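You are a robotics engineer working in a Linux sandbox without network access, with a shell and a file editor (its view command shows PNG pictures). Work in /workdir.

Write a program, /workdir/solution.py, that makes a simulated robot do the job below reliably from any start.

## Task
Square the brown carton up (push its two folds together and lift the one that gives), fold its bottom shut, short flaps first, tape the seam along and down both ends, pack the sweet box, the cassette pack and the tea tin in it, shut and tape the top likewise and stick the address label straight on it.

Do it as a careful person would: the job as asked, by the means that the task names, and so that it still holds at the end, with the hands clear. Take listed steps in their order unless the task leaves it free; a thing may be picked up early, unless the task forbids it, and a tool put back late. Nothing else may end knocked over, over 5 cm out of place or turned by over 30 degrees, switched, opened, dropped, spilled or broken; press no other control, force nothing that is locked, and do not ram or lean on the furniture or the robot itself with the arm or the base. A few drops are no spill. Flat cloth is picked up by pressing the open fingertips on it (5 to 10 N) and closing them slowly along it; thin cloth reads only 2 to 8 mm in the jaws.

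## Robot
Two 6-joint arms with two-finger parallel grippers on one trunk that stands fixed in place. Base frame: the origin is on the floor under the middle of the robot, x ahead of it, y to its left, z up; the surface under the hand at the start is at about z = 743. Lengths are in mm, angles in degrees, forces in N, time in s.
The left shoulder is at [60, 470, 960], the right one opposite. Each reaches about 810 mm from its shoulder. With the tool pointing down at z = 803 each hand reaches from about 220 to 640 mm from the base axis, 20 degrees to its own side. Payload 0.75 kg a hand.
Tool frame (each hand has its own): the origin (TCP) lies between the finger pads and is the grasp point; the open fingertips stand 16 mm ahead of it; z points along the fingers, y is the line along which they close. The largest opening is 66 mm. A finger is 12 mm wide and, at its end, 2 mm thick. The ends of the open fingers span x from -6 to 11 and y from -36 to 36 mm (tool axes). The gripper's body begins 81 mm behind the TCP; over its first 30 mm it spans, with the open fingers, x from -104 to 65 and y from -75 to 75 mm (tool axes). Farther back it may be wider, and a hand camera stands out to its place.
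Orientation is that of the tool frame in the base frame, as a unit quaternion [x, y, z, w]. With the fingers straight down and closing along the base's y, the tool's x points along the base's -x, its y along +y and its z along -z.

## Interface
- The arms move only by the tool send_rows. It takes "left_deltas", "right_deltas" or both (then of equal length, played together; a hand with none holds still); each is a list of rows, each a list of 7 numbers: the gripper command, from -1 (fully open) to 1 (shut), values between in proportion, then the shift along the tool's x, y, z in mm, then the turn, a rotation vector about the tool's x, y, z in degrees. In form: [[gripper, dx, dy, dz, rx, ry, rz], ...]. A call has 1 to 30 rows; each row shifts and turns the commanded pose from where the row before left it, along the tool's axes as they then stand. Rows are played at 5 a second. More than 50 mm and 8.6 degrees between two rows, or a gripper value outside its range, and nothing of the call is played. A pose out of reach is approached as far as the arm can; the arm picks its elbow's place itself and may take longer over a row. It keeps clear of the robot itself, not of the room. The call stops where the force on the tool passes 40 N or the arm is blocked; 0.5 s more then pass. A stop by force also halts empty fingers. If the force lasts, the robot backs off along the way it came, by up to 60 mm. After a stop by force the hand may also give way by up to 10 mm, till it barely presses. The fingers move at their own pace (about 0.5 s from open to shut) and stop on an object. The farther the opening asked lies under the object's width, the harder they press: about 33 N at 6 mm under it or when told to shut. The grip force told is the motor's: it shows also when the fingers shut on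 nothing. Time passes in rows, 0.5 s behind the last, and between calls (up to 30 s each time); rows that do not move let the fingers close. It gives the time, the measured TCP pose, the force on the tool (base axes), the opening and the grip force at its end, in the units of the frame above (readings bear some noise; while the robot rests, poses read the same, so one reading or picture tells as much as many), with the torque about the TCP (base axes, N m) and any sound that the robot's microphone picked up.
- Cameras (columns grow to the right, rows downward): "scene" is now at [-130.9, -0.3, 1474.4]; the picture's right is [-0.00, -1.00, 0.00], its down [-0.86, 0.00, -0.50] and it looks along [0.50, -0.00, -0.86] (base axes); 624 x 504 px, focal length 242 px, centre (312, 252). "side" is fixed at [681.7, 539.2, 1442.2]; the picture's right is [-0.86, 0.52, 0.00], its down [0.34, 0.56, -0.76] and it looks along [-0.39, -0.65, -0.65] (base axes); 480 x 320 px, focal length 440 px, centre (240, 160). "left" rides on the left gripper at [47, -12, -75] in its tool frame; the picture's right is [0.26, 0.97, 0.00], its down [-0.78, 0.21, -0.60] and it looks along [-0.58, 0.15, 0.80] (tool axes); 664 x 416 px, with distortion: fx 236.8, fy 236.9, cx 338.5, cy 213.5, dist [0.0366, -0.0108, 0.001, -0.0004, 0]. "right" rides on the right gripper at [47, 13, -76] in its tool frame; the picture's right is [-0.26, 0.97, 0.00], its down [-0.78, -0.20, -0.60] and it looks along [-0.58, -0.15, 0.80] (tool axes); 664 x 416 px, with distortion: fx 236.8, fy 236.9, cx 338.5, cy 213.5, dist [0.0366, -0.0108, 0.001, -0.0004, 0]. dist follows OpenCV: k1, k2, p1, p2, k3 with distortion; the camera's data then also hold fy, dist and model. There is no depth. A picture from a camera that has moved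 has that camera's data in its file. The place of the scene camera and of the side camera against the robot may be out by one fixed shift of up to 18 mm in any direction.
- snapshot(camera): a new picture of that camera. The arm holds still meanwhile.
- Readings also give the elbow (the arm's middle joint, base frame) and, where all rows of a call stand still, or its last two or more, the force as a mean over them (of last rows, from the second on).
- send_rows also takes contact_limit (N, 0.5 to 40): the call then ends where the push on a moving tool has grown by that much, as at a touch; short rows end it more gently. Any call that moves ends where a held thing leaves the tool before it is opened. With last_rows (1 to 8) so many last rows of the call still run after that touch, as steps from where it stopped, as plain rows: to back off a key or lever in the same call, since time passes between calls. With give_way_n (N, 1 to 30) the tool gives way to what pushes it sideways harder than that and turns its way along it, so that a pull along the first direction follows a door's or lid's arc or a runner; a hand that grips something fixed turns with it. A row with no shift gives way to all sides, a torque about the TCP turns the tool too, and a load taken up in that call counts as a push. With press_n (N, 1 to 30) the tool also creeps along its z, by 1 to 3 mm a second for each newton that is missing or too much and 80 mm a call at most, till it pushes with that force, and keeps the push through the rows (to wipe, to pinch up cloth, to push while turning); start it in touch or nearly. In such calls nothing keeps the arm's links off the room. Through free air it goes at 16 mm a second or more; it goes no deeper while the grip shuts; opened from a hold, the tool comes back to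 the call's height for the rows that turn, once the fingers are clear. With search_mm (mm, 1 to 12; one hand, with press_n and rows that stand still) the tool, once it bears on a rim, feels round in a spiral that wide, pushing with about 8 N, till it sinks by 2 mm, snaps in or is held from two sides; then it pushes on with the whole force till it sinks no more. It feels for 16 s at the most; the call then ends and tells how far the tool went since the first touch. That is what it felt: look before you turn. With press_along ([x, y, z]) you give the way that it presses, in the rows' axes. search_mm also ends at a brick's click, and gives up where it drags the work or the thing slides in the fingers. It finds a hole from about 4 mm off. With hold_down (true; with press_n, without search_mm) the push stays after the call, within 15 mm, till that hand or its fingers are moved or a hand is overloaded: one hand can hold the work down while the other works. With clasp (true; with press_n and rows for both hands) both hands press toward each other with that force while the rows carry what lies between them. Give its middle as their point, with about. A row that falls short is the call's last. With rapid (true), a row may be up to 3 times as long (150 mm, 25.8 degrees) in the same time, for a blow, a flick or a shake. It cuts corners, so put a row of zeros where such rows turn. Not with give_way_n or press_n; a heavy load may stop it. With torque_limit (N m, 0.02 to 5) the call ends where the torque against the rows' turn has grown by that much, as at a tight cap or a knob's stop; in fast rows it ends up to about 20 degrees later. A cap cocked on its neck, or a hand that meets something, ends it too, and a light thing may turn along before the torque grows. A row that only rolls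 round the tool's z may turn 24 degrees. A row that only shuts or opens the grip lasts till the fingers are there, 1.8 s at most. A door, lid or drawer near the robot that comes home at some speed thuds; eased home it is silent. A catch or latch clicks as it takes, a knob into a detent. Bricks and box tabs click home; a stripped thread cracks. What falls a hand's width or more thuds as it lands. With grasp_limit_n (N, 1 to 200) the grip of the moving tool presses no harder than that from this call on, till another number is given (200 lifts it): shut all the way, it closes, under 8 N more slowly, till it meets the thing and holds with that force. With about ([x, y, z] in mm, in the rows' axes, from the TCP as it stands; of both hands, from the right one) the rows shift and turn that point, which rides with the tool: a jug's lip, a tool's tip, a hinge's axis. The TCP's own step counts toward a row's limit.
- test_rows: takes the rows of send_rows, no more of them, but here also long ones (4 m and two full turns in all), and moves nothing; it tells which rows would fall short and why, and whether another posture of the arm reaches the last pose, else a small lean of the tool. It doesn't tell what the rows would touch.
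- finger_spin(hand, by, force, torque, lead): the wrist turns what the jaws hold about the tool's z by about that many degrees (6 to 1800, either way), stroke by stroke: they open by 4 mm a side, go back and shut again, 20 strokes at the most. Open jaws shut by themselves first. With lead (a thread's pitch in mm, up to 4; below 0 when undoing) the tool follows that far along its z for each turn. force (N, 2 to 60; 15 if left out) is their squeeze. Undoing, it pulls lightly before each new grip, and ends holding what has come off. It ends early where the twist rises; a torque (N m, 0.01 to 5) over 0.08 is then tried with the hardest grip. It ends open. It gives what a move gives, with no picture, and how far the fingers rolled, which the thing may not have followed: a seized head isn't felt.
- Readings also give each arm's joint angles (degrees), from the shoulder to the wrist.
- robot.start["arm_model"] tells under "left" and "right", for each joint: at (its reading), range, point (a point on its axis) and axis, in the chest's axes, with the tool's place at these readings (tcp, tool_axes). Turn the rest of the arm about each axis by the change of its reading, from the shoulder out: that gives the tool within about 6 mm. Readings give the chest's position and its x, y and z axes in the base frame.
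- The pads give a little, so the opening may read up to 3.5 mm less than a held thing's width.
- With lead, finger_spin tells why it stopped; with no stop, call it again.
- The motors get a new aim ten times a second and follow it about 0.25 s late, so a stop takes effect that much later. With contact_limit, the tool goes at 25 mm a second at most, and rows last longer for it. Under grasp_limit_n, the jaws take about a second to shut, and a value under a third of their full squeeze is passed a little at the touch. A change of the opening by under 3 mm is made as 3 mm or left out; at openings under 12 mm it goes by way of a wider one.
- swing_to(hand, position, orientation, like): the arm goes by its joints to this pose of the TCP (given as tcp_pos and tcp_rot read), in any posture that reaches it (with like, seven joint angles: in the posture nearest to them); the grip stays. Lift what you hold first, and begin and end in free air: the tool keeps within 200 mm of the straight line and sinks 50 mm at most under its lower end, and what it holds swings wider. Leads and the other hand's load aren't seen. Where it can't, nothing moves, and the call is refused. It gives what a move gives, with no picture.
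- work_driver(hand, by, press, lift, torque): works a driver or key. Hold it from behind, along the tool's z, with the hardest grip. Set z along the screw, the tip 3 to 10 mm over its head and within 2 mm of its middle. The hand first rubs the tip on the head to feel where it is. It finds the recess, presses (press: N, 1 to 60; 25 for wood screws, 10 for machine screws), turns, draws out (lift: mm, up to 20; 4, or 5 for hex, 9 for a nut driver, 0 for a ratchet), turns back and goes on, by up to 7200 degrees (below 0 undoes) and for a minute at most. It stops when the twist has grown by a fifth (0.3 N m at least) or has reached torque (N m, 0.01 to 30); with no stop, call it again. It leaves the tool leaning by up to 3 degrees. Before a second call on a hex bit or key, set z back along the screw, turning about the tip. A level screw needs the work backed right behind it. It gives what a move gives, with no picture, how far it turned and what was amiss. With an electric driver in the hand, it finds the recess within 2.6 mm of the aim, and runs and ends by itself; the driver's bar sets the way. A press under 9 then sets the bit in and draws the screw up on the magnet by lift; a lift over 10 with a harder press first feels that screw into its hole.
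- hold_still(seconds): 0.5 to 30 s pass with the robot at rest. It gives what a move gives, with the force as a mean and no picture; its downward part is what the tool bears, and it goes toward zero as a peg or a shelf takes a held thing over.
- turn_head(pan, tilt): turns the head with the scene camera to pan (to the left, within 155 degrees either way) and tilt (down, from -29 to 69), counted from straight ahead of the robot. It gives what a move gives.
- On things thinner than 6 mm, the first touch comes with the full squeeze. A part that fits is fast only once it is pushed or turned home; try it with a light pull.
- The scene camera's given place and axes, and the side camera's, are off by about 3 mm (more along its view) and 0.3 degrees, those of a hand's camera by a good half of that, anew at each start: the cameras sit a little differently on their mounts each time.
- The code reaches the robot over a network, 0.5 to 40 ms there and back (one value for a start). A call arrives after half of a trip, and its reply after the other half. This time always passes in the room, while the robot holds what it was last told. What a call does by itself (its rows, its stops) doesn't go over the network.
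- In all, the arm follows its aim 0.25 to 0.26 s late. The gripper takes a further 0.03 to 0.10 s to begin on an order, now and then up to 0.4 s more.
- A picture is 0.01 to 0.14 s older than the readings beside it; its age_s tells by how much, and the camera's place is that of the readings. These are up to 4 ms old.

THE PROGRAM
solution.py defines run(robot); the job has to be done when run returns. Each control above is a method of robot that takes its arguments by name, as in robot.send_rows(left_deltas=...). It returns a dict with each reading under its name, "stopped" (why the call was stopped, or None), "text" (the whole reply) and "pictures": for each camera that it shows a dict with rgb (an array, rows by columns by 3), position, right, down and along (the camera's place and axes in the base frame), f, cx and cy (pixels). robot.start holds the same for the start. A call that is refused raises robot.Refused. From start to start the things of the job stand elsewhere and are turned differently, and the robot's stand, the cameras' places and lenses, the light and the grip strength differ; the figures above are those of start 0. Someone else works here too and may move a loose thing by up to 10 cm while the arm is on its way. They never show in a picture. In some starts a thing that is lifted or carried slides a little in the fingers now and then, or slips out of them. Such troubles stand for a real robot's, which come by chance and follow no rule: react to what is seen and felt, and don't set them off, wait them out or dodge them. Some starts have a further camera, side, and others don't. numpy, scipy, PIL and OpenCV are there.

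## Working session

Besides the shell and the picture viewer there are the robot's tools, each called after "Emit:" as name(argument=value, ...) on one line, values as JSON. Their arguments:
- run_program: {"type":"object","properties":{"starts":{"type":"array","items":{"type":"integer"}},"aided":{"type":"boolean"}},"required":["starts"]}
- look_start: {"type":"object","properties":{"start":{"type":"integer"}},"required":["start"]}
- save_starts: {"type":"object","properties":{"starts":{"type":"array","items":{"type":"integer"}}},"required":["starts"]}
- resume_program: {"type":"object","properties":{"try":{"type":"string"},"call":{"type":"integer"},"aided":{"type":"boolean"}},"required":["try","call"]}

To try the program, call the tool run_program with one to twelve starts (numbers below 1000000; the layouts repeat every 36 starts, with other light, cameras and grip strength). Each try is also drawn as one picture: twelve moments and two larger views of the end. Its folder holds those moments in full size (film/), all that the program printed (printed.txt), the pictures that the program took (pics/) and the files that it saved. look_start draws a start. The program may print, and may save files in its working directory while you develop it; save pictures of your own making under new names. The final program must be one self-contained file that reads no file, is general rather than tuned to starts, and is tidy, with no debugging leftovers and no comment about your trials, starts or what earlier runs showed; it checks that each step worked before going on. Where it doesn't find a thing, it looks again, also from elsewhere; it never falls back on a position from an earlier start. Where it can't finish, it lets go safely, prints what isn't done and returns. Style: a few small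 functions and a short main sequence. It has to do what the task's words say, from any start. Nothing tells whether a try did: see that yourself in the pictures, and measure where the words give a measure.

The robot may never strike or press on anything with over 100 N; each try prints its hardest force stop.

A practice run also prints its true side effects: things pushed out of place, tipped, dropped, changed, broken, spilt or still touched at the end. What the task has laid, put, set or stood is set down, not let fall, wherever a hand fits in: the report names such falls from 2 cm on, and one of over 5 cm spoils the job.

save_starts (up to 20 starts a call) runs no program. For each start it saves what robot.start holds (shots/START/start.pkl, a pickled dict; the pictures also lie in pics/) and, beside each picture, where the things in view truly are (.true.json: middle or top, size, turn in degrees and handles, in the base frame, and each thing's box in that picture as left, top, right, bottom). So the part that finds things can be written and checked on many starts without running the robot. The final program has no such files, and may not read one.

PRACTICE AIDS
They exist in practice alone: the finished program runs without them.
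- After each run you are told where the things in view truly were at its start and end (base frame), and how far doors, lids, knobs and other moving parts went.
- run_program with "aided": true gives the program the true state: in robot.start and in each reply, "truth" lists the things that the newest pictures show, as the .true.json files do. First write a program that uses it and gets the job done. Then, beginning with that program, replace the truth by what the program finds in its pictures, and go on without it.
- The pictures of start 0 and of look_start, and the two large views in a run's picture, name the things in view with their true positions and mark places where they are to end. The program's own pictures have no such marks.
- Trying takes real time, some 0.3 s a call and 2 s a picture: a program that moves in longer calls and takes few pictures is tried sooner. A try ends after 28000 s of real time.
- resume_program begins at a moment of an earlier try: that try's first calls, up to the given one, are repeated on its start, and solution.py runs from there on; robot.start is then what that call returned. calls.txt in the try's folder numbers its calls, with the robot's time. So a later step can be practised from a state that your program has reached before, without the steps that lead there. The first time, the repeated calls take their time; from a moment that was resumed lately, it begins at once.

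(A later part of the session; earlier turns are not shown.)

View /workdir/v/a.png

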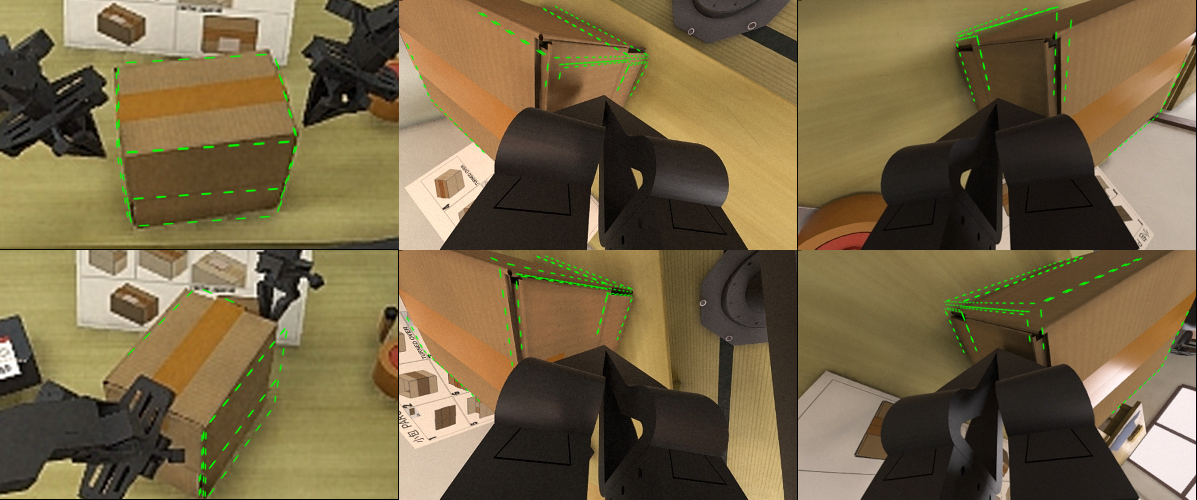

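```bash
cd /workdir && wc -l src/* && cat mk
```

```text
  185 src/p1_math.py
  115 src/p2_shapes.py
  203 src/p3_vision.py
  272 src/p4_arms.py
  215 src/p5_cell.py
  258 src/p6_ways.py
  102 src/p7_plan.py
  298 src/p8_steps.py
   37 src/p9_main.py
 1685 total
#!/usr/bin/env python3
# mk [TRUTH=2 VERB=1 STOP=99 DOG=3600 CK=runs/x/ck5.pkl X=extra.py]
import sys,glob,base64,pickle,subprocess
o=dict(TRUTH=0,VERB=0,STOP=99,DOG=4000,CK='',MARK='',FILM='',MAXF=3,EVERY=1,X=''); o.update(a.split('=') for a in sys.argv[1:])
R=lambda f:open(f if f[0]=='/' else '/workdir/'+f).read()
src='\n\n'.join(open(f).read() for f in sorted(glob.glob('/workdir/src/p*.py')))
src+='\n'+R('dev/dog.py').replace('900',str(o['DOG']))+R('dev/shim.py')+R('dev/truth.py')+R('dev/harness.py')
src+=f"\nTRUTH,VERB,STOP={o['TRUTH']},{o['VERB']},{o['STOP']}\nMARK,FILM,MAXF=[{o['MARK']}],[{o['FILM']}],{o['MAXF']}\nEVERY={o['EVERY']}\nCK=None\n"
if o['CK']:
    b=open(o['CK'],'rb').read(); src+=f"CK=pickle.loads(base64.b64decode({base64.b64encode(b)}))\n"; print('resume at call',pickle.loads(b)['n'])
if o['X']: src+=R(o['X'])
open('/workdir/solution.py','w').write(src); compile(src,'s','exec'); subprocess.run('date')
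```

```bash
cd /workdir && cat src/p1_math.py src/p2_shapes.py
```

```text
"""Make up a flat carton, pack it, tape it and label it with a two-armed robot (mm, degrees, N)."""
import contextlib
import itertools
import re
from collections import namedtuple

import cv2
import numpy as np
from scipy.spatial.transform import Rotation

# ---------------------------------------------------------------- geometry

X, Y, UP = np.eye(3)
ZERO = np.zeros(3)
CORNERS = np.array(list(itertools.product((-1.0, 1.0), repeat=3)))


class Failed(Exception):
    """A step did not work."""


class Refused(Failed):
    """The robot did not take a call."""


class Lost(Failed):
    """A thing is not where it should be."""

    def __init__(self, name):
        super().__init__(f"the {name} is not where it should be")
        self.name = name


def first(entry):
    return entry[0]


def best_of(entries, enough=10, patience=2):
    """The entry with the best rating. The longer the search lasts, the lower a rating is enough to end it."""
    best = None
    for i, entry in enumerate(entries):
        best = max(best or entry, entry, key=first)
        if best[0] > max(enough - i / patience, enough / 2):
            break
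    return best


def norm(v):
    return np.linalg.norm(v, axis=-1)


def unit(v):
    return np.asarray(v, float) / norm(v)


def sin(angle):
    return np.sin(np.radians(angle))


def cos(angle):
    return np.cos(np.radians(angle))


def acos(value):
    return np.degrees(np.arccos(np.clip(value, -1, 1)))


def heading(v):
    return np.degrees(np.arctan2(v[1], v[0]))


def wrap(angle, period=360):
    return (angle + period / 2) % period - period / 2


def rot(vector):
    """The rotation matrix of a rotation vector, or those of a list of them."""
    vector = np.radians(np.asarray(vector, float))
    return cv2.Rodrigues(vector)[0] if vector.ndim == 1 else Rotation.from_rotvec(vector).as_matrix()


def rotvec(R):
    return np.degrees(Rotation.from_matrix(R[:3, :3]).as_rotvec())


def pose(p=ZERO, R=np.eye(3)):
    T = np.zeros(max(np.shape(p)[:-1], R.shape[:-2]) + (4, 4))
    T[..., :3, :3], T[..., :3, 3], T[..., 3, 3] = R, p, 1
    return T


def turn(vector, about=ZERO):
    """The turn by a rotation vector about a point."""
    R = rot(vector)
    return pose(about - R @ about, R)


def inv(T):
    return np.linalg.inv(T)


def apply(T, points):
    points = np.asarray(points, float)
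    return points @ T[..., :3, :3].swapaxes(-1, -2) + (T[..., :3, 3] if points.ndim == 1 else T[..., None, :3, 3])


def axes(z, x):
    """The orientation with this z axis whose x axis is nearest to the given one."""
    z = unit(z)
    y = unit(np.cross(z, x))
    return np.column_stack([np.cross(y, z), y, z])


def between(A, B, shares):
    return pose(A[:3, 3] + np.outer(shares, (B - A)[:3, 3]), A[:3, :3] @ rot(np.outer(shares, rotvec(inv(A) @ B))))


def steps(A, B, length, angle):
    """How many steps of this length and angle lead from one pose to the other."""
    turned = acos((np.sum(A[:3, :3] * B[:3, :3]) - 1) / 2)
    return int(max(norm((A - B)[:3, 3]) / length, turned / angle)) + 1


def shares(count):
    return np.arange(1, count + 1) / count


# ---------------------------------------------------------------- the arms' build

SIDE = {"left": 1, "right": -1}
OTHER = {"left": "right", "right": "left"}
SHOULDER = {hand: np.array([60, 470.0 * side, 960]) for hand, side in SIDE.items()}
UPPER_ARM, FOREARM, HAND, ELBOW_BEND = 305.94, 300.0, 199.8, 11.31
TOOL_AXES = axes(X, -UP)
LOWEST, HIGHEST = np.array([[-100, -95, 28, -166, -99, -166], [120, 65, 168, 166, 120, 166]])


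def links(hand, q):
    """The poses of the upper arm, the forearm, the wrist and the tool, for a posture or a list of them."""
    q = (np.asarray(q) * [-SIDE[hand], 1, 1, -SIDE[hand], 1, -SIDE[hand]]).T[..., None]
    waist = rot(UP * q[0])
    upper = pose(SHOULDER[hand], waist @ rot(Y * (q[1] + ELBOW_BEND - 90)))
    fore = pose(apply(upper, X * UPPER_ARM), waist @ rot(Y * (q[1] + q[2] - 90)) @ rot(X * q[3]))
    wrist = fore @ pose(X * FOREARM, rot(Y * q[4]))
    return upper, fore, wrist, wrist @ pose(X * HAND, rot(X * q[5]) @ TOOL_AXES)


def forward(hand, q):
    return links(hand, q)[3]


def inverse(hand, poses, bend=1):
    """The postures along a list of poses, with the wrist bent down (1) or up (-1)."""
    wrist = poses[:, :3, 3] - HAND * poses[:, :3, 2] - SHOULDER[hand]
    d, waist = np.minimum(norm(wrist), UPPER_ARM + FOREARM), heading(wrist.T)
    lift = acos(wrist[:, 2] / norm(wrist)) - acos((UPPER_ARM**2 + d * d - FOREARM**2) / (2 * UPPER_ARM * d))
    elbow = 180 - acos((UPPER_ARM**2 + FOREARM**2 - d * d) / (2 * UPPER_ARM * FOREARM))
    fore = rot(np.outer(waist, UP)) @ rot(np.outer(lift + elbow - 90, Y))
    M = np.moveaxis(fore.swapaxes(1, 2) @ poses[:, :3, :3] @ TOOL_AXES.T, 0, 2)
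    roll, spin = (np.unwrap(heading(bend * np.array(v)), period=360) for v in ((-M[2, 0], M[1, 0]), (M[0, 2], M[0, 1])))
    short = (norm(wrist) - d) / 2
    q = [waist, lift - ELBOW_BEND, elbow + ELBOW_BEND - short, roll, bend * acos(M[0, 0]), spin]
    return np.column_stack(q) * [-SIDE[hand], 1, 1, -SIDE[hand], 1, -SIDE[hand]]


def shifted(hand, start, shift):
    """The posture that shifts the tool. It turns a little where the joints would have to go far to keep it from turning."""
    q, goal = np.array(start, float), pose(shift) @ forward(hand, start)
    for _ in range(6):
        T = forward(hand, q + np.eye(7, 6, -1))
        now, *nudged = np.hstack([T[:, :3, 3] - goal[:3, 3], 80 * (T - goal)[:, :3, :3].reshape(7, 9)])
        J = np.array(nudged) - now
        q = np.clip(q - np.linalg.solve(J @ J.T + 0.2 * np.eye(6), J @ now + 0.2 * (q - start)), LOWEST, HIGHEST)
    return q


def joint_torques(hand, q, force, point):
    """The torques (N m) with which a point of the tool pushes with this force."""
    upper, fore, wrist, tool = links(hand, q)
    mirror = -SIDE[hand]
    ways = [mirror * UP, upper[:3, 1], upper[:3, 1], mirror * fore[:3, 0], wrist[:3, 1], mirror * wrist[:3, 0]]
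    levers = apply(tool, point) - np.array([upper, upper, fore, wrist, wrist, wrist])[:, :3, 3]
    return np.cross(ways, levers) @ force / 1000


# ---------------------------------------------------------------- shapes

# A block's pose, its half sizes, the lines that show on it, and its colour where that helps to find it.
Part = namedtuple("Part", "T half edges colour")
EDGE_ENDS = [(i, j) for i in range(8) for j in range(i) if bin(i ^ j).count("1") == 1]
NO_EDGES = np.zeros((0, 2, 3))
PURPLE, BLUE, GREEN, RED = (95, 48, 80), (45, 78, 130), (65, 105, 58), (175, 58, 48)
BROWN, BLACK, WHITE = (165, 120, 78), (52, 50, 48), (205, 188, 168)


def block(T, low, high, colour=None):
    low, high = np.array(low, float), np.array(high, float)
    half = np.abs(high - low) / 2
    return Part(T @ pose((low + high) / 2), half, (CORNERS * half)[EDGE_ENDS], colour)


def drum(T, centre, radius, low, high, colour=None, rims=(1,)):
    angles, half = np.linspace(0, 360, 17 if radius > 20 else 11), (high - low) / 2
    ring = np.column_stack([cos(angles), sin(angles), 0 * angles]) * radius / cos(0.42 * angles[1])
    edges = np.concatenate([np.stack([ring[:-1], ring[1:]], 1) + UP * rim * half for rim in rims])
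    return Part(T @ pose([*centre, low + half]), np.array([0.8 * radius, 0.8 * radius, half]), edges, colour)


def balls(radius, *points):
    return np.array([[*point, radius] for point in points], float)


GRIPPER = [((-38, -75, -111), (38, 75, -72)), ((-104, -28, -125), (-38, 28, -75)), ((38, -28, -105), (65, 28, -68))]
LINK_BALLS = [balls(55, (200, 0, 20), (300, 0, 20)), balls(42, *np.outer(range(60, 301, 60), X)),
              balls(38, X * 40, X * 70),
              np.vstack([balls(21, *itertools.product((-19, 19), (-56, -19, 19, 56), [-91])),
                         balls(28, (-80, 0, -100), (-55, 0, -100)), balls(18, (48, 0, -86)),
                         *[balls(0, *itertools.product(*zip(*box))) for box in GRIPPER]])]
BODY_BALLS = sum(map(len, LINK_BALLS))
PLATE_TOP = 833
PLATE = block(pose(), (-310, -605, 770), (176, 605, PLATE_TOP))
TRUNK = [PLATE, block(pose(), (-250, -45, 830), (-160, 45, 1400)), block(pose(), (-250, -70, 1380), (-80, 70, 1550)),
         *[block(pose(place), (-70, -70, -130), (70, 70, 20)) for place in SHOULDER.values()]]


def finger_points(width, side):
    """The corners of a finger in the tool frame."""
    sections = [(16, -6, 7, 2.5), (-38, -12, 22, 25), (-66, -14, 22, 26)]
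    return np.array([[x, side * (width / 2 + y), z] for z, a, b, t in sections for x in (a, b) for y in (0, t)])


def arm_balls(hand, q, width, held):
    """The middles and radii of balls that fill an arm and what it holds, for a list of postures."""
    fingers = [balls(r, (2, side * (width / 2 + y), z)) for side in (1, -1)
               for y, z, r in ((1, 12, 4), (6, -10, 9), (12, -35, 15), (13, -58, 17))]
    sets = [*LINK_BALLS[:3], np.vstack([LINK_BALLS[3], *fingers, held])]
    return np.concatenate([apply(T, s[:, :3]) for T, s in zip(links(hand, q), sets)], 1), np.vstack(sets)[:, 3]


def arm_parts(hand, q):
    upper, fore, wrist, tool = links(hand, q)
    return [block(upper, (-30, -45, -40), (335, 45, 85)), block(fore, (-30, -42, -42), (325, 42, 42)),
            block(wrist, (0, -35, -35), (90, 35, 35)), *[block(tool, *box) for box in GRIPPER]]


def distance(points, parts):
    """How far each point is from the nearest of the parts; below 0 inside of one."""
    nearest = np.full(points.shape[:-1], 999.0)
    for part in parts:
        out = np.abs(apply(inv(part.T), points)) - part.half
        nearest = np.minimum(nearest, norm(np.maximum(out, 0)) + np.minimum(out.max(-1), 0))
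    return nearest


CARD = 3.5                          # the carton's board
LENGTH, WIDTH, FLAP = 220, 150, 75.5
END, FLANK, LID = LENGTH / 2 + CARD, WIDTH / 2 + CARD, 54.7     # from its middle to its outer faces
LONG, SHORT = [0, 2], [1, 3]        # the flaps, counted round the carton
NEAR, FAR = LONG
STAND = 53.5 + FLAP                 # and to the ends of its unfolded flaps


def carton_walls(T, square):
    """Each wall's frame (x along it, y into the carton, z to the upper flaps), half length and half height."""
    corner = T @ pose((-LENGTH / 2 - WIDTH / 2 * cos(square), -WIDTH / 2 * sin(square), 0))
    for length, height, bend in [(LENGTH, 53, square), (WIDTH, 49, 180 - square)] * 2:
        yield corner @ pose((length / 2, -CARD / 2, 0)), length / 2, height
        corner = corner @ pose(X * length, rot(UP * bend))


def carton_parts(T, square, upper, lower):
    """The walls and flaps. upper and lower are the angles of the flaps at either end, or None where that end is taped."""
    ends = {1: upper, -1: lower}
    parts = [block(T, (-END + 3, -FLANK, way * 47), (END - 3, FLANK, way * LID), BROWN) for way in ends if ends[way] is None]
    parts = [part._replace(edges=part.edges[part.edges[..., 2].min(1) > 0]) for part in parts]
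    for i, (wall, length, height) in enumerate(carton_walls(T, square)):
        parts.append(block(wall, (-length, -CARD / 2, -height), (length, CARD / 2, height), BROWN))
        for way in (way for way in ends if ends[way] is not None):
            hinge, half = wall @ pose(UP * way * height, rot(-X * way * ends[way][i])), length - (1, 4)[i % 2]
            parts.append(block(hinge, (-half, -CARD / 2, 0), (half, CARD / 2, way * FLAP), BROWN))
    return parts


GOODS = {"sweet box": (150, 44, 36), "cassette pack": (110, 36, 70), "tea tin": (54, 54, 70)}
ROLLER = np.array([141.0, -51, 29])      # on the tape gun
GUN_BALLS = np.vstack([balls(32, (60, 10, 29), (8, 10, 29), (34, 36, 29), (34, -16, 29)), balls(18, (-140, -17, 29)),
                       balls(29, (128, -40, 29), (90, -30, 29))])
HINGE = np.array([LENGTH + CARD, WIDTH + CARD]) / 2      # how far the short and the long flaps' hinges are from the middle
# How the goods may come to lie after a fall.
TOPPLED = {name: pose((0, GOODS[name][2] / 2, GOODS[name][1] / 2), rot(X * 90)) for name in ("cassette pack", "tea tin")}

SHAPES = {
    "sweet box": lambda T: [block(T, (-75, -22, 0), (75, 22, 36), PURPLE)],
    "cassette pack": lambda T: [block(T, (-55, -18, 0), (55, 18, 70), BLUE)],
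    "tea tin": lambda T: [drum(T, (0, 0), 27, 0, 70, GREEN, (1, -1))],
    "tape gun": lambda T: [block(T, (-153, -27.3, 14), (-25.5, -8, 42), RED), drum(T, (35, 8.5), 38.5, 52, 52.5, RED),
                           drum(T, (35, 8.5), 54, 3, 52.5), drum(T, ROLLER[:2], 12, 3, 53)],
    "feeder": lambda T: [block(T, (-59.3, -49.5, 0), (59.3, 58, 73.3), BLACK), block(T, (-30, -83.3, 75.2), (30, 6.7, 75.3), WHITE)],
    "leaflet": lambda T: [block(T @ pose(Y * -92, rot(X * 61.3)), (-211, 0, -0.5), (211, 302, 0), WHITE)],
}
```

```bash
cd /workdir && cat src/p3_vision.py
```

```text
# ---------------------------------------------------------------- matching shapes to pictures


class View:
    """A picture, with the arms' readings at that moment."""

    def __init__(self, camera, picture, joints, widths):
        self.camera, self.picture, self.joints, self.widths = camera, picture, joints, widths
        self.rgb = np.ascontiguousarray(picture["rgb"], np.uint8)
        self.told = pose(picture["position"], axes(picture["along"], picture["right"]))
        self.blurs, self.mask = {}, None

    def place(self, state):
        """Where the camera truly is."""
        error = state[self.camera + " camera"]
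        if self.camera == "scene":
            return pose(self.told[:3, 3] + error[:3], rot(error[3:]) @ self.told[:3, :3])
        hand, q = self.camera, self.joints[self.camera]
        return forward(hand, q + state[hand]) @ inv(forward(hand, q)) @ self.told @ pose(error[:3], rot(error[3:]))

    def pixels(self, points):
        """The pixels of points given in the camera's axes."""
        c, z = self.picture, np.maximum(points[..., 2], 1.0)
        x, y = points[..., 0] / z, points[..., 1] / z
        if c.get("dist") is not None:
            r = np.minimum(x * x + y * y, 3.0)
            bulge = 1 + c["dist"][0] * r + c["dist"][1] * r * r
            x, y = x * bulge + c["dist"][3] * r, y * bulge + c["dist"][2] * r
        return np.clip(np.stack([c["cx"] + c["f"] * x, c["cy"] + c.get("fy", c["f"]) * y], -1) - 0.5, -9000, 9000)

    def project(self, state, points):
        return self.pixels(apply(inv(self.place(state)), points))

    def blurred(self, sigma):
        if sigma not in self.blurs:
            self.blurs[sigma] = cv2.GaussianBlur(np.sqrt(self.rgb.astype(np.float32) + 10) / 6, (0, 0), sigma)
        return self.blurs[sigma]

    def clear(self, state):
        """The mask of the pixels that no arm hides."""
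        if self.mask is not None:
            return self.mask
        mask = np.zeros(self.rgb.shape[:2], np.uint8)
        mask[2:-2, 2:-2] = 1
        for hand in SIDE:
            q = self.joints[hand] + state[hand]
            hulls = [apply(forward(hand, q), finger_points(self.widths[hand], side)) for side in (1, -1)]
            if hand != self.camera:
                hulls += [apply(part.T, CORNERS * part.half) for part in arm_parts(hand, q)]
            for hull in hulls:
                hull = apply(inv(self.place(state)), hull)
                if hull[:, 2].min() > 5:
                    cv2.fillConvexPoly(mask, cv2.convexHull(self.pixels(hull).astype(np.int32)), 0)
        self.mask = cv2.erode(mask, np.ones((3, 3) if self.camera == "scene" else (15, 15), np.uint8))
        return self.mask


def sample(image, uv):
    flat = uv.reshape(-1, 2).astype(np.float32)
    grid = np.resize(flat, (len(flat) // 1000 + 1, 1000, 2))
    values = cv2.remap(image, grid, None, cv2.INTER_LINEAR, borderMode=cv2.BORDER_REPLICATE)
    return values.reshape(-1, *image.shape[2:])[:len(flat)].reshape(uv.shape[:-1] + image.shape[2:])


def hidden(eye, points, parts):
    result = np.zeros(points.shape[:-1], bool)
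    for part in parts:
        start, half = apply(inv(part.T), eye), part.half - 0.3
        if half.min() > 0:
            ray = apply(inv(part.T), points) - start + 1e-9
            a, b = (-half - start) / ray, (half - start) / ray
            enter, leave = np.minimum(a, b).max(-1), np.maximum(a, b).min(-1)
            result |= (enter < leave) & (enter > 0) & (enter < 1)
    return result


def seen_strokes(view, state, parts, others=(), pixels=10, masked=True):
    """Short pieces of the parts' edges that are in sight: the part of each, and its ends on that part."""
    eye, owners, ends = view.place(state)[:3, 3], [], [NO_EDGES]
    for i, part in enumerate(parts):
        for a, b in part.edges:
            away = norm(apply(part.T, (a + b) / 2) - eye)
            size = max(min(12, away / 15), pixels * away / view.picture["f"])
            if norm(b - a) > 6:
                cuts = np.linspace(a, b, max(1, round(norm(b - a) / size)) + 1)
                ends.append(np.stack([cuts[:-1], cuts[1:]], 1) / part.half)
                owners += [i] * (len(cuts) - 1)
    owners, ends = np.array(owners, int), np.concatenate(ends)
    world = stroke_ends(parts, owners, ends)
    local = apply(inv(view.place(state)), world)
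    uv = view.pixels(local)
    keep = (local[..., 2].min(1) > 15) & (norm(uv[:, 1] - uv[:, 0]) > 2) & ~hidden(eye, world.mean(1), [*parts, *others])
    if masked:
        keep &= sample(view.clear(state), uv).all(1)
    return owners[keep], ends[keep]


def stroke_ends(parts, owners, ends):
    T = np.array([part.T * (*part.half, 1) for part in parts])[owners]
    return np.einsum("nij,nkj->nki", T[:, :3, :3], ends) + T[:, None, :3, 3]


def across(uv, count=5):
    """Points along strokes given by their ends, and the strokes' normals."""
    way = uv[..., 1, :] - uv[..., 0, :]
    points = uv[..., :1, :] + way[..., None, :] * np.linspace(0.1, 0.9, count)[:, None]
    return points, way[..., ::-1] * (1, -1) / (norm(way)[..., None] + 1e-6)


def edge_score(view, uv, sigma):
    """For each stroke, how clearly (0 to 1) the picture has an edge along it."""
    points, normal = across(uv, 3)
    reach, image = normal[..., None, :] * (0.5 + sigma), view.blurred(sigma)
    steps = sample(image, points + reach) - sample(image, points - reach)
    mean = steps.mean(-2)
    strength = np.maximum(norm(mean) - 0.8 * norm(steps - mean[..., None, :]).mean(-1), 0)
    return strength / (strength + 0.08)


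def likeness(view, uv, colour):
    """How like the colour (0 to 1) these pixels are, in any light."""
    ratio = 2 * np.log(sample(view.blurred(0.7), uv) * 6 / np.sqrt(np.add(colour, 10)))
    light = ratio.mean(-1, keepdims=True)
    return np.exp(-((ratio - light) ** 2).sum(-1) / 0.09 - light[..., 0] ** 2 / 0.6)


def find_edges(view, uv, reach):
    """For each stroke the nearest clear edge: a point on it, its normal and a weight."""
    points, normal = across(uv, 7)
    offsets = np.arange(-reach - 1.5, reach + 1.6, 0.5)
    profile = sample(view.blurred(0.7), points[:, None] + offsets[:, None, None] * normal[:, None, None]).mean(2)
    slope, offsets = norm(profile[:, 2:] ** 2 - profile[:, :-2] ** 2), offsets[2:-2]
    slope /= 2 * profile.mean((1, 2))[:, None]
    before, peak, after = slope[:, :-2], slope[:, 1:-1], slope[:, 2:]
    merit = ((peak >= before) & (peak > after)) * peak / (peak + 0.06) * np.exp(-0.7 * (offsets / reach) ** 2)
    pick = np.arange(len(uv)), merit.argmax(1)
    fine = 0.25 * (after[pick] - before[pick]) / (np.abs(2 * peak[pick] - before[pick] - after[pick]) + 1e-6)
    weight = np.clip((peak[pick] - 0.015) / 0.04, 0, 1) * (merit[pick] > 0)
    return uv.mean(1) + normal * (offsets[pick[1]] + np.clip(fine, -1, 1))[:, None], normal, weight


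def fit_edges(views, state, shape, priors, others=(), reaches=(4, 3, 2, 1.5)):
    """Adjust the entries of state named in priors (mean, spread) till shape() lies on the pictures' edges.

    Gives, for each view, the share of the strokes that met an edge."""
    slots = [(name, i) for name, (_, spread) in priors.items() for i in np.flatnonzero(spread)]
    mean, spread = (np.array([priors[name][k][i] for name, i in slots], float) for k in (0, 1))
    for reach in reaches:
        parts = shape()
        strokes = [seen_strokes(view, state, parts, others) for view in views]
        found = [find_edges(view, view.project(state, stroke_ends(parts, *s)), reach)
                 for view, s in zip(views, strokes)]

        def misses():
            now = shape()
            return np.concatenate([((view.project(state, stroke_ends(now, *s)).mean(1) - f[0]) * f[1]).sum(1)
                                   for view, s, f in zip(views, strokes, found)])

        miss, weight, columns = misses(), np.concatenate([f[2] for f in found]), []
        for name, i in slots:
            state[name][i] += 0.02
            columns.append((misses() - miss) / 0.02)
            state[name][i] -= 0.02
        J, step = np.array(columns).T, np.zeros(len(slots))
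        pull = (np.array([state[name][i] for name, i in slots]) - mean) / spread**2
        for scale in np.geomspace(reach, 0.25 * reach, 6):
            w = weight / (1 + ((miss + J @ step) / scale) ** 2) ** 2
            step = -np.linalg.solve(J.T @ (J * w[:, None]) + np.diag(spread**-2.0), J.T @ (w * miss) + pull)
        for (name, i), change in zip(slots, step):
            state[name][i] += change
    met = np.split(weight * (np.abs(miss + J @ step) < 1), np.cumsum([len(f[2]) for f in found])[:-1])
    return np.array([m.sum() / (len(m) + 3) for m in met])


def match(view, state, parts, others, shifts, blur):
    """How well (0 to 1) the parts match the picture by edges and colour when they are moved by each of the shifts."""
    def mean_in_sight(values, points):
        seen = ~hidden(view.place(state)[:3, 3], points, others) * sample(view.clear(state), view.project(state, points))
        return (values * seen).sum(1) / (seen.sum(1) + 0.1 * seen.shape[1] + 0.1)

    spots = [(apply(part.T, 0.75 * CORNERS * part.half) + shifts[:, None], part.colour) for part in parts if part.colour]
    colours = mean_in_sight(np.hstack([likeness(view, view.project(state, points), colour) for points, colour in spots]),
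                            np.hstack([points for points, _ in spots]))
    likely, edges = colours >= 0.75 * colours.max(), np.zeros(len(shifts))
    ends = stroke_ends(parts, *seen_strokes(view, state, parts, (), 9 * blur, masked=False))
    if len(ends):
        ends = ends[::len(ends) // 120 + 1] + shifts[likely, None, None]
        edges[likely] = mean_in_sight(edge_score(view, view.project(state, ends), blur), ends.mean(2))
    return edges * np.sqrt(colours)


def search(score, start, spread, count=300, rounds=6):
    """The best of clouds of trial values that close in on the highest score."""
    random = np.random.default_rng(0)
    mean, cover, best = np.array(start, float), np.diag(np.square(spread, dtype=float)), np.array(start, float)
    for _ in range(rounds):
        trials = np.vstack([best, random.multivariate_normal(mean, cover, count)])
        elite = trials[np.argsort(-score(trials))[:max(8, count // 15)]]
        cover = 0.5 * (elite - mean).T @ (elite - mean) / len(elite) + 0.5 * np.atleast_2d(np.cov(elite.T))
        best, mean = elite[0], elite.mean(0)
    return best
```

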